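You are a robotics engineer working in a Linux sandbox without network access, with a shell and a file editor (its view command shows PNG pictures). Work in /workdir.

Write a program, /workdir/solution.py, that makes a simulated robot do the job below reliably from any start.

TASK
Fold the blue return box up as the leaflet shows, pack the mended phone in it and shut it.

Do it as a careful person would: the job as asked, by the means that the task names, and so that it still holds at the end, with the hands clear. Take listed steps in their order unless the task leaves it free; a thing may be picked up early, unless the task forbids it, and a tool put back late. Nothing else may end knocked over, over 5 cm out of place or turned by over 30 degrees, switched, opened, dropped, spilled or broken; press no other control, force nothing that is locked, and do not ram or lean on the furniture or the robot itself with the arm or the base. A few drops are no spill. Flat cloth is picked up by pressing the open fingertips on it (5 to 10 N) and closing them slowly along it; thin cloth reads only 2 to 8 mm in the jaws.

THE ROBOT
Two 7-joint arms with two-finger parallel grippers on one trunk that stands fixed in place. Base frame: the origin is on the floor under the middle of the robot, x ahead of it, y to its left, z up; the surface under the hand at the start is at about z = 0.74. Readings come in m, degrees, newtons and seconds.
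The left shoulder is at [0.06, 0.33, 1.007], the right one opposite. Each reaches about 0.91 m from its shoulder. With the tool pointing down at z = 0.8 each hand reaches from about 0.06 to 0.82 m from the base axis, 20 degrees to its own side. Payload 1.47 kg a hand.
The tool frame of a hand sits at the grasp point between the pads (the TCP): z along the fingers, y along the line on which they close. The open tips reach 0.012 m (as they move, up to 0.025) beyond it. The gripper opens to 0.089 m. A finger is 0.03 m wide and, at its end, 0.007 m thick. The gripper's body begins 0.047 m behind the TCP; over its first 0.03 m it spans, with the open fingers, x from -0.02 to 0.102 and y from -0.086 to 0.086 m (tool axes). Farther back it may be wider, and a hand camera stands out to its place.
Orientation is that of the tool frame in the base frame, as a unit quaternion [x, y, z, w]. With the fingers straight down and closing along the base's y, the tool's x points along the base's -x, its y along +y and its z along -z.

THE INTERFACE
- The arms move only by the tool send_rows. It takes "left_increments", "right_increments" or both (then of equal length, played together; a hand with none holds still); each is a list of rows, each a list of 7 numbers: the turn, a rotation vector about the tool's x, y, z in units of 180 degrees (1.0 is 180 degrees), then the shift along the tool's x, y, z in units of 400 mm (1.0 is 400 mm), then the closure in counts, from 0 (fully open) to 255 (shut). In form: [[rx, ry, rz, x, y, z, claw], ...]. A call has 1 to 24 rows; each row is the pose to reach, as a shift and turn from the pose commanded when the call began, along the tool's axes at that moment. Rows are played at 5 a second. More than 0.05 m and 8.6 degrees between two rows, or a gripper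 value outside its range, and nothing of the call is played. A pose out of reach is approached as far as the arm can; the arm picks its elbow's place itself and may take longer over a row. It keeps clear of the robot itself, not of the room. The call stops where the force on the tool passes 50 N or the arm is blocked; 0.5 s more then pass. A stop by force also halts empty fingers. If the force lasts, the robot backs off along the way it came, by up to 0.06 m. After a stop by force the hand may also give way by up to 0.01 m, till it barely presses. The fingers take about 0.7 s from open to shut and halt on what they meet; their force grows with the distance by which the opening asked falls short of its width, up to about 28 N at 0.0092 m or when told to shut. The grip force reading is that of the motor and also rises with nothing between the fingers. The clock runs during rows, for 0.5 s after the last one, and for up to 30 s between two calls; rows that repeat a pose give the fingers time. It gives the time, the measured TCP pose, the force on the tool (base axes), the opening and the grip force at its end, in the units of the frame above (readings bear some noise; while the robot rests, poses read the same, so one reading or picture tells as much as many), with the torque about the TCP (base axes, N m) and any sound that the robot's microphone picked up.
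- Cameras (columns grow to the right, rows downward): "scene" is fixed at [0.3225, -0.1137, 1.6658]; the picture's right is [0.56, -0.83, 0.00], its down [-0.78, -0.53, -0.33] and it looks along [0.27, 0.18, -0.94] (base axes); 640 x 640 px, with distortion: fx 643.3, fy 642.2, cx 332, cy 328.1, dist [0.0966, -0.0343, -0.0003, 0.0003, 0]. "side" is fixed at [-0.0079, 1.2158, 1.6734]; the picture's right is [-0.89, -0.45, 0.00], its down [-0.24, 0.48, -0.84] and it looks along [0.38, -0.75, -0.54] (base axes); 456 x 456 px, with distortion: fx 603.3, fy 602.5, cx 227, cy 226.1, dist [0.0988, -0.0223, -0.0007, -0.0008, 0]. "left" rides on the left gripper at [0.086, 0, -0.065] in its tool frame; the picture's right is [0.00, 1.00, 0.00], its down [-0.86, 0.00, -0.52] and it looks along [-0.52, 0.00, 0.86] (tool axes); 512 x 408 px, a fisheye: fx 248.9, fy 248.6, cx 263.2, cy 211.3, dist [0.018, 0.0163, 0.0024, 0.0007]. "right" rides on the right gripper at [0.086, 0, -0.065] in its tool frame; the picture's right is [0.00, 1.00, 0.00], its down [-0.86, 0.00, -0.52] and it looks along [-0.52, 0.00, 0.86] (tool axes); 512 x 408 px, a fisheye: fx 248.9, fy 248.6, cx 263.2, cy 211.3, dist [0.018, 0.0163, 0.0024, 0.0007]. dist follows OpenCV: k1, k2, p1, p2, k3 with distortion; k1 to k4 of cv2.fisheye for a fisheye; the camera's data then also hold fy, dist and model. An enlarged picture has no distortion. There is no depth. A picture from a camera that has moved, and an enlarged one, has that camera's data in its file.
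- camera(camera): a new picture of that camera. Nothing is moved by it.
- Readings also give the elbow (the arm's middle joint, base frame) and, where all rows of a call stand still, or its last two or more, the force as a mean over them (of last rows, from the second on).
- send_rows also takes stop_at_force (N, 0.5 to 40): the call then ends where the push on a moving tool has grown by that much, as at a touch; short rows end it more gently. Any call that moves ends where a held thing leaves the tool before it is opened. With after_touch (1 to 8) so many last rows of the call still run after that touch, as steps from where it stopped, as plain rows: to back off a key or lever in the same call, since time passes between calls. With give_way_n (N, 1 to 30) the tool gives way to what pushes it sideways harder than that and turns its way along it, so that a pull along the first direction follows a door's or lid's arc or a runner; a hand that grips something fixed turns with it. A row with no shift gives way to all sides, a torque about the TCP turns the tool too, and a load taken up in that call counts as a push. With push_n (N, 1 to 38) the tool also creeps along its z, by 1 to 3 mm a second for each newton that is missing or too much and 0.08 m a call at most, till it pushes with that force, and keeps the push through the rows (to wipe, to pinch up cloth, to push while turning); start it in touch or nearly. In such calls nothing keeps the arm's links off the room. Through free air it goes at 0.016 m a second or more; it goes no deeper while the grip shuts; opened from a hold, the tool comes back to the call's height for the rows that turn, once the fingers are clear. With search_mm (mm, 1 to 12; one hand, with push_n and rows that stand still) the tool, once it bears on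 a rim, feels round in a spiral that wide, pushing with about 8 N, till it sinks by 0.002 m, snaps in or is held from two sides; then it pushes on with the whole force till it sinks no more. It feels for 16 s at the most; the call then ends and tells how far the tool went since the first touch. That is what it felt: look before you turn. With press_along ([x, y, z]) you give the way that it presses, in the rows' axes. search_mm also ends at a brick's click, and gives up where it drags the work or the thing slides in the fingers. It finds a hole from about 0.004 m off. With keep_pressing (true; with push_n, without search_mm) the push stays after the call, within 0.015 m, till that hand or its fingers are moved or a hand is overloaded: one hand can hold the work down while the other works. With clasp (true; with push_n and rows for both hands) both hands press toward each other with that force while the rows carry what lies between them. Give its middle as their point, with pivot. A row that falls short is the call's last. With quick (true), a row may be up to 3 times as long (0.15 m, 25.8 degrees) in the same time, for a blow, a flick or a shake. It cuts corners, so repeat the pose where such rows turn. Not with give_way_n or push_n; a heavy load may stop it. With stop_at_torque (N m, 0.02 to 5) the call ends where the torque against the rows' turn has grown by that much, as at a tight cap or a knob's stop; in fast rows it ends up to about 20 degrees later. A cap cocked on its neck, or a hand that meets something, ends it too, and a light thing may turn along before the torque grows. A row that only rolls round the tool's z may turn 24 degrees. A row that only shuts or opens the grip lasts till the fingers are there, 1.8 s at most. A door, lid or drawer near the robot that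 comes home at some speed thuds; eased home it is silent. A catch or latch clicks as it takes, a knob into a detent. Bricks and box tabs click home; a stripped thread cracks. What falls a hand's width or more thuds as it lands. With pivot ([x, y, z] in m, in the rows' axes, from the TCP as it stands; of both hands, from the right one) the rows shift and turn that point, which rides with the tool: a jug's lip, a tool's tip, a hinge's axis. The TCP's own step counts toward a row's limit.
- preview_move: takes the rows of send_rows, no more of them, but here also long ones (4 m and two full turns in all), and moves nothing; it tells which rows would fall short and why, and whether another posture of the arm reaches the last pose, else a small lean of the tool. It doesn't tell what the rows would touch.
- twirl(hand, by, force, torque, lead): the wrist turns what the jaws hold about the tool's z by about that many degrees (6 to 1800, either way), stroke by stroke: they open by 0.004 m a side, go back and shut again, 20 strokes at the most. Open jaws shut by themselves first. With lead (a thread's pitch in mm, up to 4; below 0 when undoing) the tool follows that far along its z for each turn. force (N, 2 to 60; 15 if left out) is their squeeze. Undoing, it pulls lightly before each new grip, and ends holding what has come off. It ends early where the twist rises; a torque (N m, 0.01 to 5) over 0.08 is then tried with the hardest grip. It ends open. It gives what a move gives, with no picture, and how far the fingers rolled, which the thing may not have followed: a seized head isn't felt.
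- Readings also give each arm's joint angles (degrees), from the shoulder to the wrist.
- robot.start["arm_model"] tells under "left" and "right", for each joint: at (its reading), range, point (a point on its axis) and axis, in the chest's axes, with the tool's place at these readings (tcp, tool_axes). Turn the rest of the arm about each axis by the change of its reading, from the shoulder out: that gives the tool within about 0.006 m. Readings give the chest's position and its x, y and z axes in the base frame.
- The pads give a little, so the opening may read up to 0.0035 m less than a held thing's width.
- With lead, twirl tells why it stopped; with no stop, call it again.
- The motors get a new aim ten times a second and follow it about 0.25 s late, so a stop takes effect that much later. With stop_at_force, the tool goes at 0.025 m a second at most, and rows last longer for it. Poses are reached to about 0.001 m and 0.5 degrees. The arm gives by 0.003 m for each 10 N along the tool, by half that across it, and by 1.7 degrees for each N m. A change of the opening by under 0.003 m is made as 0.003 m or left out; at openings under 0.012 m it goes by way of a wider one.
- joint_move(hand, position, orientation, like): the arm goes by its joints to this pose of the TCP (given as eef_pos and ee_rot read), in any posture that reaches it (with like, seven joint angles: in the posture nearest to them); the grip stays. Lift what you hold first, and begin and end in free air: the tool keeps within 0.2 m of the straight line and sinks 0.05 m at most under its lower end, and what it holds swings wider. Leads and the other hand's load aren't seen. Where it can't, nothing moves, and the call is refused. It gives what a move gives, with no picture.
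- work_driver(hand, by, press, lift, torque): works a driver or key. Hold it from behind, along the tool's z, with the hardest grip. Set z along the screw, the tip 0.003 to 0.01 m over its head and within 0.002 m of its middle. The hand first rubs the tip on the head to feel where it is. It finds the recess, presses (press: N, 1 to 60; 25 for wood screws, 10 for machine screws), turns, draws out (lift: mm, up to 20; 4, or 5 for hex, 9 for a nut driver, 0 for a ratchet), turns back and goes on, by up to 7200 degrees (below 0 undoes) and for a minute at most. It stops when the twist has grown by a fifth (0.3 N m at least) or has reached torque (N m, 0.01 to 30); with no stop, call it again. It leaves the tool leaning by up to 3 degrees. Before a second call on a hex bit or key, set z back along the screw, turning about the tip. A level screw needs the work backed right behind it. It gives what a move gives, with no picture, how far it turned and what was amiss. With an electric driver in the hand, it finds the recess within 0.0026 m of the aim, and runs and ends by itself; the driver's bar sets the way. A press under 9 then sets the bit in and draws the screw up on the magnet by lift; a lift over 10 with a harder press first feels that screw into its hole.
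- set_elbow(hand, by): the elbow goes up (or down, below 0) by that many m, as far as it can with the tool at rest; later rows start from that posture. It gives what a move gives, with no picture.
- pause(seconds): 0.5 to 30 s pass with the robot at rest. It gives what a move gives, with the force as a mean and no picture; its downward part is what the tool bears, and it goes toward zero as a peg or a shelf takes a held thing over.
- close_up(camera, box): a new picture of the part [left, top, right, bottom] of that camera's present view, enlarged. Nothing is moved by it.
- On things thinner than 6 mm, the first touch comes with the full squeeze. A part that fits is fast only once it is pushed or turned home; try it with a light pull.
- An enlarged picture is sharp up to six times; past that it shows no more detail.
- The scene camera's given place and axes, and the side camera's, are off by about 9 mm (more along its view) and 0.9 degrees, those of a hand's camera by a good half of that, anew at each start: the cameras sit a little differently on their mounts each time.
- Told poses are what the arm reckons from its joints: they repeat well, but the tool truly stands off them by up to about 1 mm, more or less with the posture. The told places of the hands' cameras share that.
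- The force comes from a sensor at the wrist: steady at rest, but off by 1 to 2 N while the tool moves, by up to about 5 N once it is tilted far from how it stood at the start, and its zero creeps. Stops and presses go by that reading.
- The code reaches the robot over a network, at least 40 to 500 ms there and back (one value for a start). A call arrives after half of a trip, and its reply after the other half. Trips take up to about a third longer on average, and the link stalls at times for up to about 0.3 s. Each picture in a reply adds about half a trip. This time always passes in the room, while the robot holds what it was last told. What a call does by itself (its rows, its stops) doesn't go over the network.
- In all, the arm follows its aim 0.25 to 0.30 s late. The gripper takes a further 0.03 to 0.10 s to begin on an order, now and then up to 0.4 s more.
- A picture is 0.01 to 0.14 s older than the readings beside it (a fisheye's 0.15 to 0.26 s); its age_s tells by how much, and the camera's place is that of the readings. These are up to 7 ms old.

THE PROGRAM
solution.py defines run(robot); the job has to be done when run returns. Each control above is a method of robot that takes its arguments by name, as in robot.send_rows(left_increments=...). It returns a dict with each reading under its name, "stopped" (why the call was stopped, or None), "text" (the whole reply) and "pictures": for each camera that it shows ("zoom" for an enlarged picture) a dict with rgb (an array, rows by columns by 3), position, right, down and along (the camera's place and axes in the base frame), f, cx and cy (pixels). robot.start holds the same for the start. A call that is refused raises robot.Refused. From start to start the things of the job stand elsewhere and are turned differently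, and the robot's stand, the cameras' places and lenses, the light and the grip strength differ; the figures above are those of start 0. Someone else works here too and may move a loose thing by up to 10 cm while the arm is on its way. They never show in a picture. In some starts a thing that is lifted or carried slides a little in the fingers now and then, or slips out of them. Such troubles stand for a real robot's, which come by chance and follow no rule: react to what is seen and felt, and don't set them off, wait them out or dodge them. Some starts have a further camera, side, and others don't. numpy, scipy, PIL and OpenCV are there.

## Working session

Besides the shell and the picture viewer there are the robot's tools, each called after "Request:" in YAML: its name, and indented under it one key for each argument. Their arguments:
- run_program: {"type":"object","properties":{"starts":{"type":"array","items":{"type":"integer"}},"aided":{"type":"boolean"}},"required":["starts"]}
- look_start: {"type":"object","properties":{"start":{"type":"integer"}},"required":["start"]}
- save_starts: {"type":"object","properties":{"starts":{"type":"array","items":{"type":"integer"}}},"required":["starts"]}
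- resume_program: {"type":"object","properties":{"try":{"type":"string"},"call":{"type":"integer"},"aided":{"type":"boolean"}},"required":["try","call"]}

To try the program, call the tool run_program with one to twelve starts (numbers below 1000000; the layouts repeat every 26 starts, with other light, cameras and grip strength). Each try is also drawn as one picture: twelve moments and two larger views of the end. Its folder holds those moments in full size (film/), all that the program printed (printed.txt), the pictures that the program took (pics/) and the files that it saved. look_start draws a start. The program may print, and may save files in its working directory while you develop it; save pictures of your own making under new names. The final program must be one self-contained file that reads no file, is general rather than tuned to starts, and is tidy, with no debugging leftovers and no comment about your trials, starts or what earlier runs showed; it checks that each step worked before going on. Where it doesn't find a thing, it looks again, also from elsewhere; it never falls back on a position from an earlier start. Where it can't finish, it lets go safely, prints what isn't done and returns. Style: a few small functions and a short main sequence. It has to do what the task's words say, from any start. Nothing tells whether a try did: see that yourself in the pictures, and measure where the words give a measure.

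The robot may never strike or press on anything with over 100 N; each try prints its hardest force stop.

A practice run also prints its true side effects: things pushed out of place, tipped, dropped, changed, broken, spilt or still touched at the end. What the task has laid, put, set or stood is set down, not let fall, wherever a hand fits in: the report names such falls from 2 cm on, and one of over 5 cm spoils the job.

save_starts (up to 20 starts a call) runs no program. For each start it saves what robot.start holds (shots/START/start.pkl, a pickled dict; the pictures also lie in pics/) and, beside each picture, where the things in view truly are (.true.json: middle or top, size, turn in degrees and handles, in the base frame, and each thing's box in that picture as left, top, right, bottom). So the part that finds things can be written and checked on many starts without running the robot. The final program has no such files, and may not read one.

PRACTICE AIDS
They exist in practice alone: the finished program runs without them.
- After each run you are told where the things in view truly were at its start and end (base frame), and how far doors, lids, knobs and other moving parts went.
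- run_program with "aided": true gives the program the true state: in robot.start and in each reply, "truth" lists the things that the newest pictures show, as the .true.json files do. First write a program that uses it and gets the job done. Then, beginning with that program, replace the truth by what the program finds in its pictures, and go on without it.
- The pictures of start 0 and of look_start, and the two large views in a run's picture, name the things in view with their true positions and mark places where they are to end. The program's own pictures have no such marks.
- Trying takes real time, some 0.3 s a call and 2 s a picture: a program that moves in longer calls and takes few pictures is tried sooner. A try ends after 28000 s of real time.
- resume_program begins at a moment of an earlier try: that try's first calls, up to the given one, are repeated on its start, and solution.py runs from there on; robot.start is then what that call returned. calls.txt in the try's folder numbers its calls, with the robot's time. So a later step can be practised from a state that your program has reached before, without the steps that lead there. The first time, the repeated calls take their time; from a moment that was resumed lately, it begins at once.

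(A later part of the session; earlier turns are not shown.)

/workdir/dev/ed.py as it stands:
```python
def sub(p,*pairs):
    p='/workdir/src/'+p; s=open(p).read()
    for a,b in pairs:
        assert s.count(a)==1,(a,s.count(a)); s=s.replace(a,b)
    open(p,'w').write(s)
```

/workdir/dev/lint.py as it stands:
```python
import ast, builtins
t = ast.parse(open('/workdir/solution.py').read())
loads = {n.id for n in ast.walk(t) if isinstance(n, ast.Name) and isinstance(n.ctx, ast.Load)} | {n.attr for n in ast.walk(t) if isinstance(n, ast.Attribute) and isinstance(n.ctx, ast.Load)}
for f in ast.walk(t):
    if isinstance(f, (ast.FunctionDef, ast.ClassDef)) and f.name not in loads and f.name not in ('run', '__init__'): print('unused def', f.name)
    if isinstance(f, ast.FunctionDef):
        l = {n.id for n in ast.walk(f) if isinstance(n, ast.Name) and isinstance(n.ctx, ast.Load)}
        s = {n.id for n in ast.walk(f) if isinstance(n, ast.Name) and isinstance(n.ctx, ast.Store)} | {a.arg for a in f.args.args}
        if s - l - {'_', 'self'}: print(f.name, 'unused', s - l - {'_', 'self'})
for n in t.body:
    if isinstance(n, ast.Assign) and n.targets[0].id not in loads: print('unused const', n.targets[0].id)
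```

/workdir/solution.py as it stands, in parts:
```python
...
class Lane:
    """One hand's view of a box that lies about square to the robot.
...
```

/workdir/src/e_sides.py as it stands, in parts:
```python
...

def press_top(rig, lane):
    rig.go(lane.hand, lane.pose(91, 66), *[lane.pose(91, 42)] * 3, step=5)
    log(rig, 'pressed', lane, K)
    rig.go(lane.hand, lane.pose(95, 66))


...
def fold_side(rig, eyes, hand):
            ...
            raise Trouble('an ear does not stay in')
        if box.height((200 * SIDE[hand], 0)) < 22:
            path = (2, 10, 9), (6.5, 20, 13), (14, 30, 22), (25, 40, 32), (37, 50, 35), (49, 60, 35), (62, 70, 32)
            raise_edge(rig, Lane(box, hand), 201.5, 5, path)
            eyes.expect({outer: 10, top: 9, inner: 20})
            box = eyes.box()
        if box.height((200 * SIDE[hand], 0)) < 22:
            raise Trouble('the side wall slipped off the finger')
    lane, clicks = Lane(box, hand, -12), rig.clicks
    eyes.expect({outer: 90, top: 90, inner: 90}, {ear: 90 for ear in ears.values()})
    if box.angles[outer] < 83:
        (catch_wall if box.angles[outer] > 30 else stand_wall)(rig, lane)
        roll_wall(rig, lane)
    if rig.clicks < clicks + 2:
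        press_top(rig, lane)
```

```bash
cd /workdir && grep -h " ear s=" runs/114_*/log.txt | cut -c1-70; grep -H "drawn\|set down\| phone " runs/114_*/log.txt | grep -v "==" | cut -c1-110; grep -H "tucked\| press s\| shut s" runs/114_*/log.txt | cut -c1-130
```

```text
338s ear s=70.0 z=17.6 w=0 F=(0.6,-0.3,0.2) [525,64,90] fw=85 bw=90 l=
354s ear s=69.5 z=17.6 w=0 F=(0.8,0.3,-0.2) [525,64,90] fw=84 bw=90 l=
448s ear s=69.7 z=17.2 w=0 F=(1.6,0.3,0.5) [526,64,90] fw=88 bw=90 l=-
463s ear s=69.8 z=17.2 w=0 F=(1.2,1.3,0.6) [527,64,90] fw=88 bw=90 l=-
391s ear s=70.5 z=17.7 w=0 F=(0.6,-0.0,0.8) [532,64,91] fw=87 bw=90 l=
407s ear s=71.2 z=16.8 w=0 F=(0.4,0.4,0.4) [532,64,90] fw=87 bw=90 l=-
518s ear s=70.6 z=17.4 w=0 F=(1.3,-0.4,-1.0) [532,66,90] fw=88 bw=90 l
534s ear s=69.8 z=17.9 w=0 F=(0.7,0.3,-1.1) [532,65,91] fw=88 bw=90 l=
390s ear s=69.8 z=16.2 w=0 F=(0.9,-1.0,0.1) [503,65,91] fw=87 bw=90 l=
405s ear s=70.2 z=16.8 w=0 F=(0.7,-0.3,-0.3) [504,65,90] fw=86 bw=90 l
496s ear s=70.2 z=16.1 w=0 F=(1.4,-0.1,-0.5) [502,65,91] fw=88 bw=90 l
511s ear s=70.8 z=16.4 w=0 F=(1.7,0.8,-0.7) [502,65,91] fw=88 bw=90 l=
333s ear s=68.5 z=18.3 w=0 F=(1.0,-0.9,0.0) [548,62,90] fw=85 bw=90 l=
349s ear s=68.4 z=18.6 w=0 F=(0.6,0.1,-0.4) [549,62,90] fw=84 bw=90 l=
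440s ear s=70.3 z=18.3 w=0 F=(-2.2,-2.5,2.0) [550,64,90] fw=88 bw=90 l
456s ear s=70.7 z=17.7 w=0 F=(-2.0,-1.7,2.1) [549,63,90] fw=88 bw=90 l
323s ear s=71.0 z=16.4 w=0 F=(1.8,-2.3,2.1) [437,67,90] fw=88 bw=89 l=
339s ear s=71.2 z=16.4 w=0 F=(2.1,-1.3,1.2) [437,67,90] fw=87 bw=89 l=
433s ear s=71.1 z=17.0 w=0 F=(1.4,-0.1,0.5) [437,66,91] fw=88 bw=89 l=
448s ear s=71.7 z=16.7 w=0 F=(0.9,0.7,0.2) [437,66,90] fw=88 bw=89 l=-
410s ear s=69.4 z=18.2 w=0 F=(0.5,-3.9,1.0) [523,67,91] fw=85 bw=90 l=
427s ear s=68.6 z=17.7 w=0 F=(0.7,-3.1,0.8) [523,67,90] fw=84 bw=90 l=
536s ear s=69.8 z=16.5 w=0 F=(1.4,-0.6,1.3) [524,68,90] fw=88 bw=90 l=
552s ear s=70.4 z=17.0 w=0 F=(1.2,-0.4,1.0) [524,68,91] fw=88 bw=90 l=
360s ear s=70.8 z=17.4 w=0 F=(0.4,0.8,-1.4) [502,67,91] fw=87 bw=90 l=
377s ear s=70.6 z=17.2 w=0 F=(0.8,2.0,-1.8) [502,68,91] fw=87 bw=89 l=
480s ear s=69.1 z=18.1 w=0 F=(0.8,-0.5,-0.1) [501,69,92] fw=88 bw=90 l
496s ear s=68.8 z=18.0 w=0 F=(0.8,0.5,-0.4) [501,68,92] fw=88 bw=90 l=
380s ear s=69.8 z=17.7 w=0 F=(0.8,-0.3,0.1) [503,66,91] fw=84 bw=90 l=
396s ear s=69.8 z=17.7 w=0 F=(0.5,0.2,-0.1) [504,66,90] fw=84 bw=90 l=
499s ear s=69.8 z=17.4 w=0 F=(-0.4,-0.1,-0.4) [503,68,91] fw=88 bw=90 
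515s ear s=70.1 z=17.4 w=0 F=(-0.5,1.2,-0.5) [504,67,91] fw=88 bw=90 l
runs/114_start208/log.txt:79s phone 50.0 s=0.8 z=16.9 w=50 F=(0.0,-0.3,-0.9) [636,31,55] 
runs/114_start208/log.txt:83s set down s=0.5 z=4.4 w=50 F=(0.2,-0.3,-0.2) [636,31,55] 
runs/114_start208/log.txt:714s phone 50.0 s=0.5 z=17.2 w=50 F=(-0.3,0.0,-0.8) [522,5,0] fw=90 bw=90 l=-37 tf=5
runs/114_start208/log.txt:721s set down s=-0.2 z=7.4 w=50 F=(0.0,0.1,0.5) [522,5,0] fw=90 bw=90 l=-37 tf=54 lf
runs/114_start208/log.txt:The box is folded and shut, with the phone in it.
runs/114_start209/log.txt:92s phone 49.9 s=-1.0 z=17.6 w=50 F=(0.1,-0.2,-1.0) [574,24,-54] 
runs/114_start209/log.txt:96s set down s=-1.1 z=5.1 w=50 F=(-0.4,0.2,-0.2) [574,24,-54] 
runs/114_start209/log.txt:819s phone 49.9 s=-1.4 z=16.5 w=50 F=(0.2,0.3,-0.4) [530,3,0] fw=90 bw=89 l=-36 tf=5
runs/114_start209/log.txt:828s set down s=-0.7 z=5.9 w=50 F=(0.2,0.1,-0.4) [530,3,0] fw=90 bw=89 l=-36 tf=51 l
runs/114_start209/log.txt:The box is folded and shut, with the phone in it.
runs/114_start210/log.txt:77s phone 50.0 s=0.2 z=17.3 w=50 F=(-0.1,-0.2,-1.0) [541,148,-156] 
runs/114_start210/log.txt:81s set down s=0.7 z=4.0 w=50 F=(-0.1,-0.2,0.1) [541,148,-156] 
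runs/114_start210/log.txt:762s phone 50.0 s=-0.6 z=16.5 w=50 F=(0.7,-0.9,-1.7) [502,4,0] fw=90 bw=90 l=-37 tf=
runs/114_start210/log.txt:766s TROUBLE the phone slipped out of the fingers [502,4,0] fw=90 bw=90 l=-37 tf=53 
runs/114_start210/log.txt:788s phone 50.0 s=0.2 z=17.3 w=50 F=(0.7,-1.1,-1.6) [502,4,0] fw=90 bw=90 l=-37 tf=5
runs/114_start210/log.txt:794s set down s=0.1 z=7.1 w=50 F=(0.7,-1.0,-0.8) [502,4,0] fw=90 bw=90 l=-37 tf=53 l
runs/114_start210/log.txt:The box is folded and shut, with the phone in it.
runs/114_start211/log.txt:75s phone 50.0 s=-0.1 z=16.5 w=50 F=(-0.1,0.1,-0.9) [583,0,-69] 
runs/114_start211/log.txt:78s set down s=-0.2 z=6.9 w=50 F=(0.0,0.3,-1.0) [583,0,-69] 
runs/114_start211/log.txt:709s phone 50.0 s=-1.1 z=17.6 w=50 F=(0.2,-0.3,-1.2) [544,3,1] fw=90 bw=89 l=-36 tf=
runs/114_start211/log.txt:716s set down s=-1.5 z=10.5 w=50 F=(0.1,-0.6,0.6) [544,3,1] fw=90 bw=89 l=-36 tf=51 
runs/114_start211/log.txt:The box is folded and shut, with the phone in it.
runs/114_start213/log.txt:74s phone 50.0 s=0.7 z=17.3 w=50 F=(0.2,0.1,-1.0) [392,-18,-40] 
runs/114_start213/log.txt:77s set down s=0.2 z=4.7 w=50 F=(0.0,0.5,0.1) [392,-18,-40] 
runs/114_start213/log.txt:696s phone 50.0 s=0.6 z=17.1 w=50 F=(0.1,0.1,-0.7) [435,2,0] fw=90 bw=89 l=-37 tf=51
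runs/114_start213/log.txt:703s set down s=0.7 z=7.4 w=50 F=(-0.2,0.2,0.3) [435,2,0] fw=90 bw=89 l=-37 tf=51 lf
runs/114_start213/log.txt:The box is folded and shut, with the phone in it.
runs/114_start215/log.txt:92s phone 50.0 s=-0.4 z=16.5 w=50 F=(0.1,0.0,-1.2) [566,154,-55] 
runs/114_start215/log.txt:96s set down s=0.1 z=4.0 w=50 F=(0.1,0.0,0.9) [566,154,-55] 
runs/114_start215/log.txt:837s phone 50.0 s=-0.4 z=16.1 w=50 F=(-0.3,-0.1,-1.0) [524,1,0] fw=90 bw=90 l=-37 tf
runs/114_start215/log.txt:847s set down s=-1.0 z=5.8 w=50 F=(-0.3,0.3,0.3) [524,2,0] fw=90 bw=90 l=-37 tf=50 l
runs/114_start215/log.txt:The box is folded and shut, with the phone in it.
runs/114_start221/log.txt:82s phone 50.0 s=-0.8 z=16.7 w=50 F=(-0.1,0.0,-1.5) [531,88,-44] 
runs/114_start221/log.txt:86s set down s=-0.5 z=4.2 w=50 F=(0.1,-0.1,0.1) [531,88,-44] 
runs/114_start221/log.txt:766s phone 50.0 s=-0.4 z=17.0 w=50 F=(0.1,0.0,-0.9) [503,6,0] fw=90 bw=90 l=-37 tf=5
runs/114_start221/log.txt:774s set down s=-1.0 z=7.3 w=50 F=(0.0,0.4,0.3) [503,6,0] fw=90 bw=90 l=-37 tf=53 lf
runs/114_start221/log.txt:The box is folded and shut, with the phone in it.
runs/114_start230/log.txt:82s drawn s=21.3 z=20.7 w=0 F=(-0.5,1.3,3.1) [564,123,18] 
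runs/114_start230/log.txt:103s phone 50.0 s=-0.4 z=16.6 w=50 F=(0.0,-0.4,-0.8) [564,123,18] 
runs/114_start230/log.txt:108s set down s=-0.2 z=3.8 w=50 F=(0.2,-0.3,0.4) [564,123,18] 
runs/114_start230/log.txt:785s phone 50.0 s=-0.1 z=17.3 w=50 F=(0.3,-0.3,-1.3) [504,4,0] fw=90 bw=90 l=-38 tf=
runs/114_start230/log.txt:794s set down s=-0.1 z=6.9 w=50 F=(-0.1,-0.3,0.0) [504,4,0] fw=90 bw=90 l=-38 tf=54 
runs/114_start230/log.txt:The box is folded and shut, with the phone in it.
runs/114_start208/log.txt:768s tucked s=51.2 z=59.5 w=37 F=(-0.6,-0.3,4.1) [523,4,-1] fw=90 bw=92 l=76 tf=100 lfe=90 lbe=90 low=89
runs/114_start208/log.txt:772s press s=18.3 z=47.2 w=51 F=(-0.1,-1.1,3.8) [522,3,-1] fw=89 bw=91 l=91 tf=88 lfe=90 lbe=90 low=89 l
runs/114_start208/log.txt:790s shut s=18.3 z=69.7 w=50 F=(-0.4,-0.1,0.4) [523,3,-1] fw=89 bw=91 l=91 tf=88 lfe=90 lbe=90 low=89 lw
runs/114_start209/log.txt:880s tucked s=50.4 z=58.9 w=36 F=(0.4,1.2,3.7) [531,6,-1] fw=90 bw=92 l=77 tf=100 lfe=90 lbe=90 low=89 l
runs/114_start209/log.txt:885s press s=17.4 z=47.5 w=50 F=(0.7,-0.8,4.4) [531,4,0] fw=89 bw=91 l=91 tf=88 lfe=90 lbe=90 low=89 lwt
runs/114_start209/log.txt:902s shut s=17.4 z=69.5 w=50 F=(0.6,0.4,0.2) [531,4,0] fw=89 bw=91 l=91 tf=88 lfe=90 lbe=90 low=89 lwt=8
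runs/114_start210/log.txt:843s tucked s=51.5 z=60.5 w=38 F=(0.9,-1.2,2.6) [501,6,0] fw=90 bw=92 l=75 tf=100 lfe=90 lbe=90 low=89 l
runs/114_start210/log.txt:847s press s=16.3 z=49.6 w=51 F=(1.2,-1.4,2.4) [501,6,0] fw=89 bw=91 l=90 tf=90 lfe=90 lbe=90 low=89 lwt
runs/114_start210/log.txt:864s shut s=16.8 z=72.2 w=50 F=(0.8,-0.9,-0.8) [501,6,0] fw=89 bw=91 l=90 tf=89 lfe=90 lbe=90 low=89 lwt
runs/114_start211/log.txt:764s tucked s=50.9 z=60.0 w=38 F=(-0.0,-1.7,3.6) [544,8,1] fw=90 bw=92 l=75 tf=104 lfe=90 lbe=90 low=89 
runs/114_start211/log.txt:768s press s=15.4 z=49.1 w=50 F=(0.9,-0.5,3.3) [544,7,1] fw=89 bw=91 l=90 tf=90 lfe=90 lbe=90 low=89 lwt
runs/114_start211/log.txt:786s shut s=15.6 z=71.3 w=50 F=(-0.0,-0.4,-0.4) [544,7,1] fw=89 bw=91 l=90 tf=89 lfe=90 lbe=90 low=89 lw
runs/114_start213/log.txt:750s tucked s=51.7 z=58.6 w=36 F=(0.6,-0.8,3.0) [435,4,-1] fw=90 bw=92 l=77 tf=99 lfe=90 lbe=90 low=90 l
runs/114_start213/log.txt:754s press s=18.5 z=47.8 w=51 F=(0.4,0.7,3.7) [436,3,-1] fw=89 bw=91 l=91 tf=88 lfe=90 lbe=90 low=90 lwt
runs/114_start213/log.txt:771s shut s=18.5 z=70.2 w=50 F=(-0.2,0.4,0.2) [436,3,-1] fw=89 bw=91 l=91 tf=88 lfe=90 lbe=90 low=90 lwt
runs/114_start215/log.txt:900s tucked s=51.0 z=58.3 w=36 F=(-0.4,-1.8,3.4) [526,10,-2] fw=90 bw=92 l=78 tf=99 lfe=90 lbe=90 low=89
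runs/114_start215/log.txt:905s press s=18.1 z=47.7 w=50 F=(-0.4,-1.4,4.6) [525,9,-1] fw=89 bw=91 l=91 tf=88 lfe=90 lbe=90 low=89 l
runs/114_start215/log.txt:923s shut s=19.0 z=69.3 w=50 F=(-0.3,-0.4,-0.1) [526,9,-1] fw=89 bw=91 l=91 tf=88 lfe=90 lbe=90 low=89 l
runs/114_start221/log.txt:826s tucked s=50.8 z=59.0 w=36 F=(1.0,-0.2,3.1) [504,14,0] fw=90 bw=92 l=77 tf=100 lfe=90 lbe=90 low=89 
runs/114_start221/log.txt:831s press s=18.5 z=47.9 w=50 F=(0.4,0.5,3.9) [503,12,1] fw=89 bw=91 l=91 tf=88 lfe=90 lbe=90 low=89 lwt
runs/114_start221/log.txt:848s shut s=19.3 z=70.0 w=50 F=(0.2,0.1,0.0) [503,12,1] fw=89 bw=91 l=91 tf=88 lfe=90 lbe=90 low=89 lwt=
runs/114_start230/log.txt:846s tucked s=50.9 z=59.8 w=38 F=(0.9,-0.9,3.6) [505,8,0] fw=90 bw=92 l=75 tf=101 lfe=90 lbe=90 low=89 l
runs/114_start230/log.txt:851s press s=15.2 z=49.2 w=50 F=(0.6,0.2,3.1) [505,5,0] fw=89 bw=91 l=90 tf=90 lfe=90 lbe=90 low=89 lwt=
runs/114_start230/log.txt:868s shut s=14.9 z=71.4 w=50 F=(0.1,-0.3,-0.1) [505,5,0] fw=89 bw=91 l=90 tf=89 lfe=90 lbe=90 low=89 lwt
```

```bash
cd /workdir && cat > /tmp/e.py <<'E'
exec(open('dev/ed.py').read())
sub('e_sides.py',("    lane, clicks = Lane(box, hand, -12), rig.clicks\n","    lane = Lane(box, hand, -12)\n"),("    if rig.clicks < clicks + 2:\n        press_top(rig, lane)\n","    press_top(rig, lane)\n"),
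("def press_top(rig, lane):\n","def press_top(rig, lane):\n    \"\"\"Press a rolled side wall down square, so that its tabs sit in the floor.\"\"\"\n"))
E
python3 /tmp/e.py; rm -rf src_v7; cp -r src src_v7; cat dev/final.py; python3 dev/final.py; python3 dev/lint.py; python3 dev/mock.py | tail -2; wc solution.py; cp solution.py final_v2.py; head -40 solution.py; grep -n "log(\|, K)" solution.py
```

```text
import re, glob, os
HEAD = '''"""Fold the return box from its flat blank, pack the phone in it and shut it.

A jointed model of the blank is fitted to the pictures before and after every step. Card springs back,
so each fold is bent well past square and held for a while.
"""
'''
TITLES = dict(b_blank='The blank', b_eyes='Seeing', c_place='Moving the blank and the phone', d_fold='The front and back walls',
              e_sides='The side walls', f_pack='The lid and the phone', y_main='The job')
out = HEAD
for f in sorted(glob.glob('/workdir/src/[a-y]_*.py')):
    s = re.sub(r'^ *log\(rig, .*\n', '', open(f).read(), flags=re.M).strip('\n') + '\n'
    t = TITLES.get(os.path.basename(f)[:-3])
    out += (f'\n\n# {t}\n\n' if t else '') + s
open('/workdir/solution.py', 'w').write(out)
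The box is folded and shut, with the phone in it.
mock ok 307 calls 686 s
 1185  7310 56641 solution.py
"""Fold the return box from its flat blank, pack the phone in it and shut it.

A jointed model of the blank is fitted to the pictures before and after every step. Card springs back,
so each fold is bent well past square and held for a while.
"""
import re
from contextlib import suppress

import cv2
import numpy as np
from scipy.spatial.transform import Rotation

TABLE = 740.0                      # all lengths are in mm, all angles in degrees
UP = np.array([0.0, 0.0, 1.0])
SIDE = {'left': 1, 'right': -1}
OTHER = {'left': 'right', 'right': 'left'}
WIDE = 88.8
MIDDLE = np.array([0.0, 45.0, 0.0])      # of the flat blank, in the box's frame
UNDER_SHOULDER = np.array([60.0, -330.0, TABLE])


class Trouble(Exception):
    """A move or a step did not work."""


def sin(a):
    return np.sin(np.radians(a))


def cos(a):
    return np.cos(np.radians(a))


def wrap(a, period=360):
    return (a + period / 2) % period - period / 2


def turn(axis, angle):
    return Rotation.from_rotvec(np.asarray(axis, float) * np.radians(angle)).as_matrix()
grep: log.txt: No such file or directory
```

Request:
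run_program:
  starts: [2002,2003,2007,2008,2011,2014,2017,2020,2022,2024]

```text
start 2002: the program ran to its end; ended at 777 s after 495 calls; force stops 0; side effects: none; picture: runs/115_start2002/film.png
truly, at the start (base frame, m): blue return box middle [0.636, 0.031, 0.741], turned 55.0 degrees; mended phone middle [0.594, -0.204, 0.748], turned 69.0 degrees; blue return box inside top [0.633, 0.034, 0.743], turned 55.0 degrees; blue return box tuck flap middle [0.443, 0.165, 0.741], turned to -0.0 degrees (shut 90.0, open 0.0); blue return box lid middle [0.505, 0.122, 0.741], turned to -0.0 degrees (shut 90.0, open 0.0); blue return box left lid wing middle [0.444, 0.037, 0.741], turned to 0.0 degrees (shut 90.0, open 0.0); blue return box right lid wing middle [0.563, 0.209, 0.741], turned to 0.0 degrees (shut 90.0, open 0.0); blue return box back wall middle [0.57, 0.077, 0.741], turned to -0.0 degrees (shut 90.0, open 0.0); blue return box left back ear middle [0.503, -0.022, 0.741], turned to 0.0 degrees (shut 90.0, open 0.0); blue return box left inner wall middle [0.536, -0.114, 0.741], turned to 0.0 degrees (shut 90.0, open 0.0); blue return box right back ear middle [0.639, 0.175, 0.741], turned to 0.0 degrees (shut 90.0, open 0.0); blue return box left wall top middle [0.551, -0.092, 0.741], turned to 0.0 degrees (shut 90.0, open 0.0); blue return box left outer wall middle [0.567, -0.07, 0.741], turned to 0.0 degrees (shut 90.0, open 0.0); blue return box left front ear middle [0.634, -0.112, 0.741], turned to -0.0 degrees (shut 90.0, open 0.0); blue return box right outer wall middle [0.706, 0.132, 0.741], turned to 0.0 degrees (shut 90.0, open 0.0); blue return box right wall top middle [0.721, 0.155, 0.741], turned to 0.0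 degrees (shut 90.0, open 0.0)
truly, at the end (base frame, m): blue return box middle [0.523, 0.007, 0.741], turned -1.0 degrees; mended phone middle [0.525, 0.008, 0.751], turned 89.0 degrees; blue return box inside top [0.523, 0.011, 0.743], turned -1.0 degrees; blue return box back wall middle [0.524, 0.063, 0.766], turned to 91.1 degrees (shut 90.0, open 0.0); blue return box left back ear middle [0.428, 0.04, 0.764], turned to 89.5 degrees (shut 90.0, open 0.0); blue return box front wall middle [0.522, -0.05, 0.765], turned to 89.3 degrees (shut 90.0, open 0.0); blue return box left wall top middle [0.428, 0.009, 0.79], turned to 87.4 degrees (shut 90.0, open 0.0); blue return box tuck flap middle [0.522, -0.047, 0.764], turned to 88.2 degrees (shut 90.0, open 0.0); blue return box left front ear middle [0.427, -0.024, 0.765], turned to 89.5 degrees (shut 90.0, open 0.0); blue return box lid middle [0.523, 0.007, 0.787], turned to 91.3 degrees (shut 90.0, open 0.0); blue return box left lid wing middle [0.435, 0.008, 0.77], turned to 88.6 degrees (shut 90.0, open 0.0); blue return box left inner wall middle [0.431, 0.009, 0.766], turned to 91.7 degrees (shut 90.0, open 0.0); blue return box left outer wall middle [0.424, 0.009, 0.766], turned to 89.4 degrees (shut 90.0, open 0.0); blue return box right back ear middle [0.619, 0.036, 0.764], turned to 89.5 degrees (shut 90.0, open 0.0); blue return box right wall top middle [0.618, 0.005, 0.79], turned to 89.9 degrees (shut 90.0, open 0.0); blue return box right front ear middle [0.617, -0.027, 0.765], turned to 89.5 degrees (shut 90.0, open 0.0)
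truly, parts that move: blue return box tuck flap turns from 90 (shut) to 0 (open) degrees: -0 at the start, -0.6 to 109.2 on the way, 88.2 at the end; blue return box lid turns from 90 (shut) to 0 (open) degrees: -0 at the start, -65.8 to 91.3 on the way, 91.3 at the end; blue return box left lid wing turns from 90 (shut) to 0 (open) degrees: 0 at the start, 0 to 144.2 on the way, 88.6 at the end; blue return box right lid wing turns from 90 (shut) to 0 (open) degrees: 0 at the start, 0 to 147.8 on the way, 88.6 at the end; blue return box back wall turns from 90 (shut) to 0 (open) degrees: -0 at the start, -0 to 135.9 on the way, 91.1 at the end; blue return box left back ear turns from 90 (shut) to 0 (open) degrees: 0 at the start, -2.9 to 147.2 on the way, 89.5 at the end; blue return box left inner wall turns from 90 (shut) to 0 (open) degrees: 0 at the start, 0 to 109.3 on the way, 91.7 at the end; blue return box right back ear turns from 90 (shut) to 0 (open) degrees: 0 at the start, -2.9 to 144.3 on the way, 89.5 at the end
The box is folded and shut, with the phone in it.

start 2003: the program ran to its end; ended at 895 s after 505 calls; force stops 0; side effects: none; picture: runs/115_start2003/film.png
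truly, at the start (base frame, m): blue return box middle [0.574, 0.024, 0.741], turned -54.0 degrees; mended phone middle [0.725, -0.212, 0.748], turned -66.0 degrees; blue return box inside top [0.577, 0.026, 0.743], turned -54.0 degrees; blue return box left inner wall middle [0.47, 0.167, 0.741], turned to 0.0 degrees (shut 90.0, open 0.0); blue return box left wall top middle [0.486, 0.145, 0.741], turned to 0.0 degrees (shut 90.0, open 0.0); blue return box left outer wall middle [0.502, 0.123, 0.741], turned to 0.0 degrees (shut 90.0, open 0.0); blue return box left front ear middle [0.44, 0.074, 0.741], turned to -0.0 degrees (shut 90.0, open 0.0); blue return box left back ear middle [0.568, 0.167, 0.741], turned to 0.0 degrees (shut 90.0, open 0.0); blue return box front wall middle [0.509, -0.023, 0.741], turned to 0.0 degrees (shut 90.0, open 0.0); blue return box left lid wing middle [0.643, 0.203, 0.741], turned to 0.0 degrees (shut 90.0, open 0.0); blue return box back wall middle [0.639, 0.072, 0.741], turned to -0.0 degrees (shut 90.0, open 0.0); blue return box lid middle [0.703, 0.118, 0.741], turned to -0.0 degrees (shut 90.0, open 0.0); blue return box right front ear middle [0.58, -0.119, 0.741], turned to -0.0 degrees (shut 90.0, open 0.0); blue return box right outer wall middle [0.646, -0.075, 0.741], turned to 0.0 degrees (shut 90.0, open 0.0); blue return box tuck flap middle [0.764, 0.162, 0.741], turned to -0.0 degrees (shut 90.0, open 0.0); blue return box right back ear middle [0.708, -0.026, 0.741], turned to 0.0 degrees (shut 90.0, open 0.0)
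truly, at the end (base frame, m): blue return box middle [0.531, 0.007, 0.741], turned 1.0 degrees; mended phone middle [0.536, 0.011, 0.751], turned -89.0 degrees; blue return box inside top [0.531, 0.011, 0.743], turned 1.0 degrees; blue return box back wall middle [0.53, 0.063, 0.766], turned to 91.2 degrees (shut 90.0, open 0.0); blue return box left back ear middle [0.436, 0.037, 0.764], turned to 89.5 degrees (shut 90.0, open 0.0); blue return box front wall middle [0.532, -0.05, 0.765], turned to 89.3 degrees (shut 90.0, open 0.0); blue return box left wall top middle [0.436, 0.005, 0.79], turned to 86.8 degrees (shut 90.0, open 0.0); blue return box tuck flap middle [0.532, -0.047, 0.764], turned to 88.3 degrees (shut 90.0, open 0.0); blue return box left front ear middle [0.436, -0.027, 0.765], turned to 89.5 degrees (shut 90.0, open 0.0); blue return box lid middle [0.531, 0.007, 0.787], turned to 91.2 degrees (shut 90.0, open 0.0); blue return box left lid wing middle [0.444, 0.005, 0.77], turned to 88.6 degrees (shut 90.0, open 0.0); blue return box left inner wall middle [0.44, 0.005, 0.766], turned to 92.4 degrees (shut 90.0, open 0.0); blue return box left outer wall middle [0.433, 0.005, 0.766], turned to 89.4 degrees (shut 90.0, open 0.0); blue return box right back ear middle [0.626, 0.039, 0.764], turned to 89.5 degrees (shut 90.0, open 0.0); blue return box right wall top middle [0.626, 0.008, 0.79], turned to 89.7 degrees (shut 90.0, open 0.0); blue return box right front ear middle [0.627, -0.024, 0.765], turned to 89.5 degrees (shut 90.0, open 0.0)
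truly, parts that move: blue return box left inner wall turns from 90 (shut) to 0 (open) degrees: 0 at the start, 0 to 108.4 on the way, 92.4 at the end; blue return box left wall top turns from 90 (shut) to 0 (open) degrees: 0 at the start, 0 to 99.9 on the way, 86.8 at the end; blue return box left outer wall turns from 90 (shut) to 0 (open) degrees: 0 at the start, -0.3 to 90.6 on the way, 89.4 at the end; blue return box left front ear turns from 90 (shut) to 0 (open) degrees: -0 at the start, -49.4 to 142.8 on the way, 89.5 at the end; blue return box left back ear turns from 90 (shut) to 0 (open) degrees: 0 at the start, -7.3 to 147.9 on the way, 89.5 at the end; blue return box front wall turns from 90 (shut) to 0 (open) degrees: 0 at the start, 0 to 151.8 on the way, 89.3 at the end; blue return box left lid wing turns from 90 (shut) to 0 (open) degrees: 0 at the start, 0 to 145.4 on the way, 88.6 at the end; blue return box back wall turns from 90 (shut) to 0 (open) degrees: -0 at the start, -0.1 to 138 on the way, 91.2 at the end
The box is folded and shut, with the phone in it.

start 2007: the program ran to its end; ended at 955 s after 482 calls; force stops 0; side effects: none; picture: runs/115_start2007/film.png
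truly, at the start (base frame, m): blue return box middle [0.392, -0.018, 0.741], turned -40.0 degrees; mended phone middle [0.392, -0.277, 0.748], turned -53.0 degrees; blue return box inside top [0.395, -0.015, 0.743], turned -40.0 degrees; blue return box lid middle [0.495, 0.103, 0.741], turned to -0.0 degrees (shut 90.0, open 0.0); blue return box left lid wing middle [0.417, 0.172, 0.741], turned to 0.0 degrees (shut 90.0, open 0.0); blue return box back wall middle [0.444, 0.043, 0.741], turned to -0.0 degrees (shut 90.0, open 0.0); blue return box left back ear middle [0.352, 0.119, 0.741], turned to 0.0 degrees (shut 90.0, open 0.0); blue return box tuck flap middle [0.544, 0.16, 0.741], turned to -0.0 degrees (shut 90.0, open 0.0); blue return box right lid wing middle [0.576, 0.037, 0.741], turned to 0.0 degrees (shut 90.0, open 0.0); blue return box left outer wall middle [0.299, 0.061, 0.741], turned to -0.0 degrees (shut 90.0, open 0.0); blue return box right front ear middle [0.432, -0.156, 0.741], turned to -0.0 degrees (shut 90.0, open 0.0); blue return box left wall top middle [0.278, 0.079, 0.741], turned to 0.0 degrees (shut 90.0, open 0.0); blue return box right back ear middle [0.534, -0.036, 0.741], turned to 0.0 degrees (shut 90.0, open 0.0); blue return box right inner wall middle [0.527, -0.133, 0.741], turned to 0.0 degrees (shut 90.0, open 0.0); blue return box left inner wall middle [0.257, 0.096, 0.741], turned to 0.0 degrees (shut 90.0, open 0.0); blue return box right wall top middle [0.506, -0.116, 0.741], turned to 0.0 degrees (shut 90.0, open 0.0)
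truly, at the end (base frame, m): blue return box middle [0.433, -0.001, 0.741], turned 0.0 degrees; mended phone middle [0.437, 0.006, 0.751], turned -89.0 degrees; blue return box inside top [0.433, 0.003, 0.743], turned 0.0 degrees; blue return box front wall middle [0.433, -0.058, 0.765], turned to 89.2 degrees (shut 90.0, open 0.0); blue return box back wall middle [0.433, 0.055, 0.766], turned to 91.3 degrees (shut 90.0, open 0.0); blue return box tuck flap middle [0.433, -0.055, 0.764], turned to 88.4 degrees (shut 90.0, open 0.0); blue return box lid middle [0.433, 0.0, 0.787], turned to 91.1 degrees (shut 90.0, open 0.0); blue return box right front ear middle [0.528, -0.033, 0.765], turned to 89.5 degrees (shut 90.0, open 0.0); blue return box right back ear middle [0.528, 0.031, 0.764], turned to 89.5 degrees (shut 90.0, open 0.0); blue return box right wall top middle [0.528, 0.0, 0.789], turned to 93.0 degrees (shut 90.0, open 0.0); blue return box left front ear middle [0.338, -0.033, 0.765], turned to 89.5 degrees (shut 90.0, open 0.0); blue return box left back ear middle [0.338, 0.03, 0.764], turned to 89.5 degrees (shut 90.0, open 0.0); blue return box left wall top middle [0.338, -0.001, 0.79], turned to 83.9 degrees (shut 90.0, open 0.0); blue return box right lid wing middle [0.52, -0.001, 0.77], turned to 88.6 degrees (shut 90.0, open 0.0); blue return box right inner wall middle [0.524, 0.0, 0.766], turned to 86.1 degrees (shut 90.0, open 0.0); blue return box right outer wall middle [0.532, 0.0, 0.766], turned to 89.4 degrees (shut 90.0, open 0.0)
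truly, parts that move: blue return box lid turns from 90 (shut) to 0 (open) degrees: -0 at the start, -65.4 to 91.1 on the way, 91.1 at the end; blue return box left lid wing turns from 90 (shut) to 0 (open) degrees: 0 at the start, -0.1 to 145.6 on the way, 88.7 at the end; blue return box back wall turns from 90 (shut) to 0 (open) degrees: -0 at the start, -0.1 to 137.5 on the way, 91.3 at the end; blue return box left back ear turns from 90 (shut) to 0 (open) degrees: 0 at the start, -6.2 to 146.8 on the way, 89.5 at the end; blue return box tuck flap turns from 90 (shut) to 0 (open) degrees: -0 at the start, -0.6 to 125.5 on the way, 88.4 at the end; blue return box right lid wing turns from 90 (shut) to 0 (open) degrees: 0 at the start, 0 to 144.6 on the way, 88.6 at the end; blue return box left outer wall turns from 90 (shut) to 0 (open) degrees: -0 at the start, -0 to 90.6 on the way, 89.4 at the end; blue return box right front ear turns from 90 (shut) to 0 (open) degrees: -0 at the start, -50 to 147.2 on the way, 89.5 at the end
The box is folded and shut, with the phone in it.

start 2008: the program ran to its end; ended at 803 s after 513 calls; force stops 0; side effects: none; picture: runs/115_start2008/film.png
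truly, at the start (base frame, m): blue return box middle [0.458, 0.104, 0.741], turned -96.0 degrees; mended phone middle [0.56, -0.242, 0.748], turned 41.0 degrees; blue return box inside top [0.462, 0.104, 0.743], turned -96.0 degrees; blue return box left back ear middle [0.548, 0.215, 0.741], turned to 0.0 degrees (shut 90.0, open 0.0); blue return box left outer wall middle [0.47, 0.226, 0.741], turned to 0.0 degrees (shut 90.0, open 0.0); blue return box left wall top middle [0.473, 0.253, 0.741], turned to 0.0 degrees (shut 90.0, open 0.0); blue return box left lid wing middle [0.629, 0.192, 0.741], turned to 0.0 degrees (shut 90.0, open 0.0); blue return box left inner wall middle [0.475, 0.28, 0.741], turned to 0.0 degrees (shut 90.0, open 0.0); blue return box back wall middle [0.538, 0.096, 0.741], turned to -0.0 degrees (shut 90.0, open 0.0); blue return box lid middle [0.616, 0.088, 0.741], turned to -0.0 degrees (shut 90.0, open 0.0); blue return box left front ear middle [0.391, 0.231, 0.741], turned to -0.0 degrees (shut 90.0, open 0.0); blue return box front wall middle [0.378, 0.112, 0.741], turned to 0.0 degrees (shut 90.0, open 0.0); blue return box tuck flap middle [0.691, 0.081, 0.741], turned to -0.0 degrees (shut 90.0, open 0.0); blue return box right back ear middle [0.525, -0.022, 0.741], turned to 0.0 degrees (shut 90.0, open 0.0); blue return box right lid wing middle [0.608, -0.015, 0.741], turned to 0.0 degrees (shut 90.0, open 0.0); blue return box right inner wall middle [0.44, -0.072, 0.741], turned to 0.0 degrees (shut 90.0, open 0.0)
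truly, at the end (base frame, m): blue return box middle [0.503, 0.006, 0.741], turned 1.0 degrees; mended phone middle [0.507, 0.007, 0.751], turned 91.0 degrees; blue return box inside top [0.503, 0.01, 0.743], turned 1.0 degrees; blue return box back wall middle [0.502, 0.062, 0.766], turned to 91.3 degrees (shut 90.0, open 0.0); blue return box front wall middle [0.504, -0.05, 0.765], turned to 89.2 degrees (shut 90.0, open 0.0); blue return box tuck flap middle [0.504, -0.047, 0.765], turned to 88.5 degrees (shut 90.0, open 0.0); blue return box left back ear middle [0.407, 0.037, 0.764], turned to 89.5 degrees (shut 90.0, open 0.0); blue return box left wall top middle [0.408, 0.005, 0.79], turned to 88.2 degrees (shut 90.0, open 0.0); blue return box lid middle [0.503, 0.007, 0.787], turned to 90.9 degrees (shut 90.0, open 0.0); blue return box left front ear middle [0.408, -0.027, 0.765], turned to 89.5 degrees (shut 90.0, open 0.0); blue return box left lid wing middle [0.416, 0.005, 0.77], turned to 89.9 degrees (shut 90.0, open 0.0); blue return box left inner wall middle [0.412, 0.005, 0.766], turned to 91.0 degrees (shut 90.0, open 0.0); blue return box left outer wall middle [0.404, 0.005, 0.766], turned to 89.4 degrees (shut 90.0, open 0.0); blue return box right back ear middle [0.598, 0.039, 0.764], turned to 89.5 degrees (shut 90.0, open 0.0); blue return box right wall top middle [0.598, 0.007, 0.789], turned to 91.2 degrees (shut 90.0, open 0.0); blue return box right front ear middle [0.598, -0.025, 0.765], turned to 89.5 degrees (shut 90.0, open 0.0)
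truly, parts that move: blue return box left back ear turns from 90 (shut) to 0 (open) degrees: 0 at the start, -3.9 to 143.5 on the way, 89.5 at the end; blue return box left outer wall turns from 90 (shut) to 0 (open) degrees: 0 at the start, 0 to 90.8 on the way, 89.4 at the end; blue return box left wall top turns from 90 (shut) to 0 (open) degrees: 0 at the start, 0 to 98.4 on the way, 88.2 at the end; blue return box left lid wing turns from 90 (shut) to 0 (open) degrees: 0 at the start, 0 to 151.3 on the way, 89.9 at the end; blue return box left inner wall turns from 90 (shut) to 0 (open) degrees: 0 at the start, 0 to 108.8 on the way, 91 at the end; blue return box back wall turns from 90 (shut) to 0 (open) degrees: -0 at the start, -0.1 to 136.4 on the way, 91.3 at the end; blue return box lid turns from 90 (shut) to 0 (open) degrees: -0 at the start, -65.3 to 90.9 on the way, 90.9 at the end; blue return box left front ear turns from 90 (shut) to 0 (open) degrees: -0 at the start, -27.9 to 143.4 on the way, 89.5 at the end
The box is folded and shut, with the phone in it.

start 2011: the program ran to its end; ended at 747 s after 459 calls; force stops 0; side effects: none; picture: runs/115_start2011/film.png
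truly, at the start (base frame, m): blue return box middle [0.54, 0.083, 0.741], turned 2.0 degrees; mended phone middle [0.6, -0.204, 0.748], turned -166.0 degrees; blue return box inside top [0.54, 0.087, 0.743], turned 2.0 degrees; blue return box left back ear middle [0.417, 0.158, 0.741], turned to 0.0 degrees (shut 90.0, open 0.0); blue return box left lid wing middle [0.429, 0.24, 0.741], turned to 0.0 degrees (shut 90.0, open 0.0); blue return box left outer wall middle [0.418, 0.078, 0.741], turned to 0.0 degrees (shut 90.0, open 0.0); blue return box left wall top middle [0.39, 0.077, 0.741], turned to 0.0 degrees (shut 90.0, open 0.0); blue return box back wall middle [0.537, 0.164, 0.741], turned to -0.0 degrees (shut 90.0, open 0.0); blue return box left inner wall middle [0.363, 0.076, 0.741], turned to 0.0 degrees (shut 90.0, open 0.0); blue return box lid middle [0.534, 0.243, 0.741], turned to -0.0 degrees (shut 90.0, open 0.0); blue return box left front ear middle [0.424, -0.001, 0.741], turned to -0.0 degrees (shut 90.0, open 0.0); blue return box tuck flap middle [0.531, 0.318, 0.741], turned to -0.0 degrees (shut 90.0, open 0.0); blue return box front wall middle [0.543, 0.003, 0.741], turned to 0.0 degrees (shut 90.0, open 0.0); blue return box right back ear middle [0.656, 0.167, 0.741], turned to 0.0 degrees (shut 90.0, open 0.0); blue return box right lid wing middle [0.638, 0.249, 0.741], turned to 0.0 degrees (shut 90.0, open 0.0); blue return box right outer wall middle [0.662, 0.088, 0.741], turned to 0.0 degrees (shut 90.0, open 0.0)
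truly, at the end (base frame, m): blue return box middle [0.504, 0.006, 0.741], turned 0.0 degrees; mended phone middle [0.51, 0.008, 0.751], turned -90.0 degrees; blue return box inside top [0.504, 0.01, 0.743], turned 0.0 degrees; blue return box back wall middle [0.504, 0.062, 0.766], turned to 91.2 degrees (shut 90.0, open 0.0); blue return box front wall middle [0.504, -0.051, 0.765], turned to 89.3 degrees (shut 90.0, open 0.0); blue return box tuck flap middle [0.504, -0.048, 0.764], turned to 88.2 degrees (shut 90.0, open 0.0); blue return box left back ear middle [0.409, 0.038, 0.764], turned to 89.5 degrees (shut 90.0, open 0.0); blue return box left wall top middle [0.409, 0.006, 0.79], turned to 88.3 degrees (shut 90.0, open 0.0); blue return box lid middle [0.504, 0.006, 0.787], turned to 91.2 degrees (shut 90.0, open 0.0); blue return box left front ear middle [0.409, -0.026, 0.765], turned to 89.5 degrees (shut 90.0, open 0.0); blue return box left lid wing middle [0.417, 0.006, 0.77], turned to 88.6 degrees (shut 90.0, open 0.0); blue return box left inner wall middle [0.413, 0.006, 0.766], turned to 90.8 degrees (shut 90.0, open 0.0); blue return box left outer wall middle [0.405, 0.006, 0.766], turned to 89.4 degrees (shut 90.0, open 0.0); blue return box right back ear middle [0.599, 0.037, 0.764], turned to 89.5 degrees (shut 90.0, open 0.0); blue return box right wall top middle [0.599, 0.005, 0.789], turned to 91.6 degrees (shut 90.0, open 0.0); blue return box right front ear middle [0.599, -0.027, 0.765], turned to 89.5 degrees (shut 90.0, open 0.0)
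truly, parts that move: blue return box left back ear turns from 90 (shut) to 0 (open) degrees: 0 at the start, -2.6 to 146.1 on the way, 89.5 at the end; blue return box left lid wing turns from 90 (shut) to 0 (open) degrees: 0 at the start, 0 to 145.4 on the way, 88.6 at the end; blue return box left outer wall turns from 90 (shut) to 0 (open) degrees: 0 at the start, 0 to 90.6 on the way, 89.4 at the end; blue return box left wall top turns from 90 (shut) to 0 (open) degrees: 0 at the start, 0 to 99.6 on the way, 88.3 at the end; blue return box back wall turns from 90 (shut) to 0 (open) degrees: -0 at the start, -0 to 135.7 on the way, 91.2 at the end; blue return box left inner wall turns from 90 (shut) to 0 (open) degrees: 0 at the start, 0 to 108.8 on the way, 90.8 at the end; blue return box lid turns from 90 (shut) to 0 (open) degrees: -0 at the start, -65.9 to 91.2 on the way, 91.2 at the end; blue return box left front ear turns from 90 (shut) to 0 (open) degrees: -0 at the start, -44.4 to 141.2 on the way, 89.5 at the end
The box is folded and shut, with the phone in it.

start 2014: the program ran to its end; ended at 861 s after 485 calls; force stops 0; side effects: none; picture: runs/115_start2014/film.png
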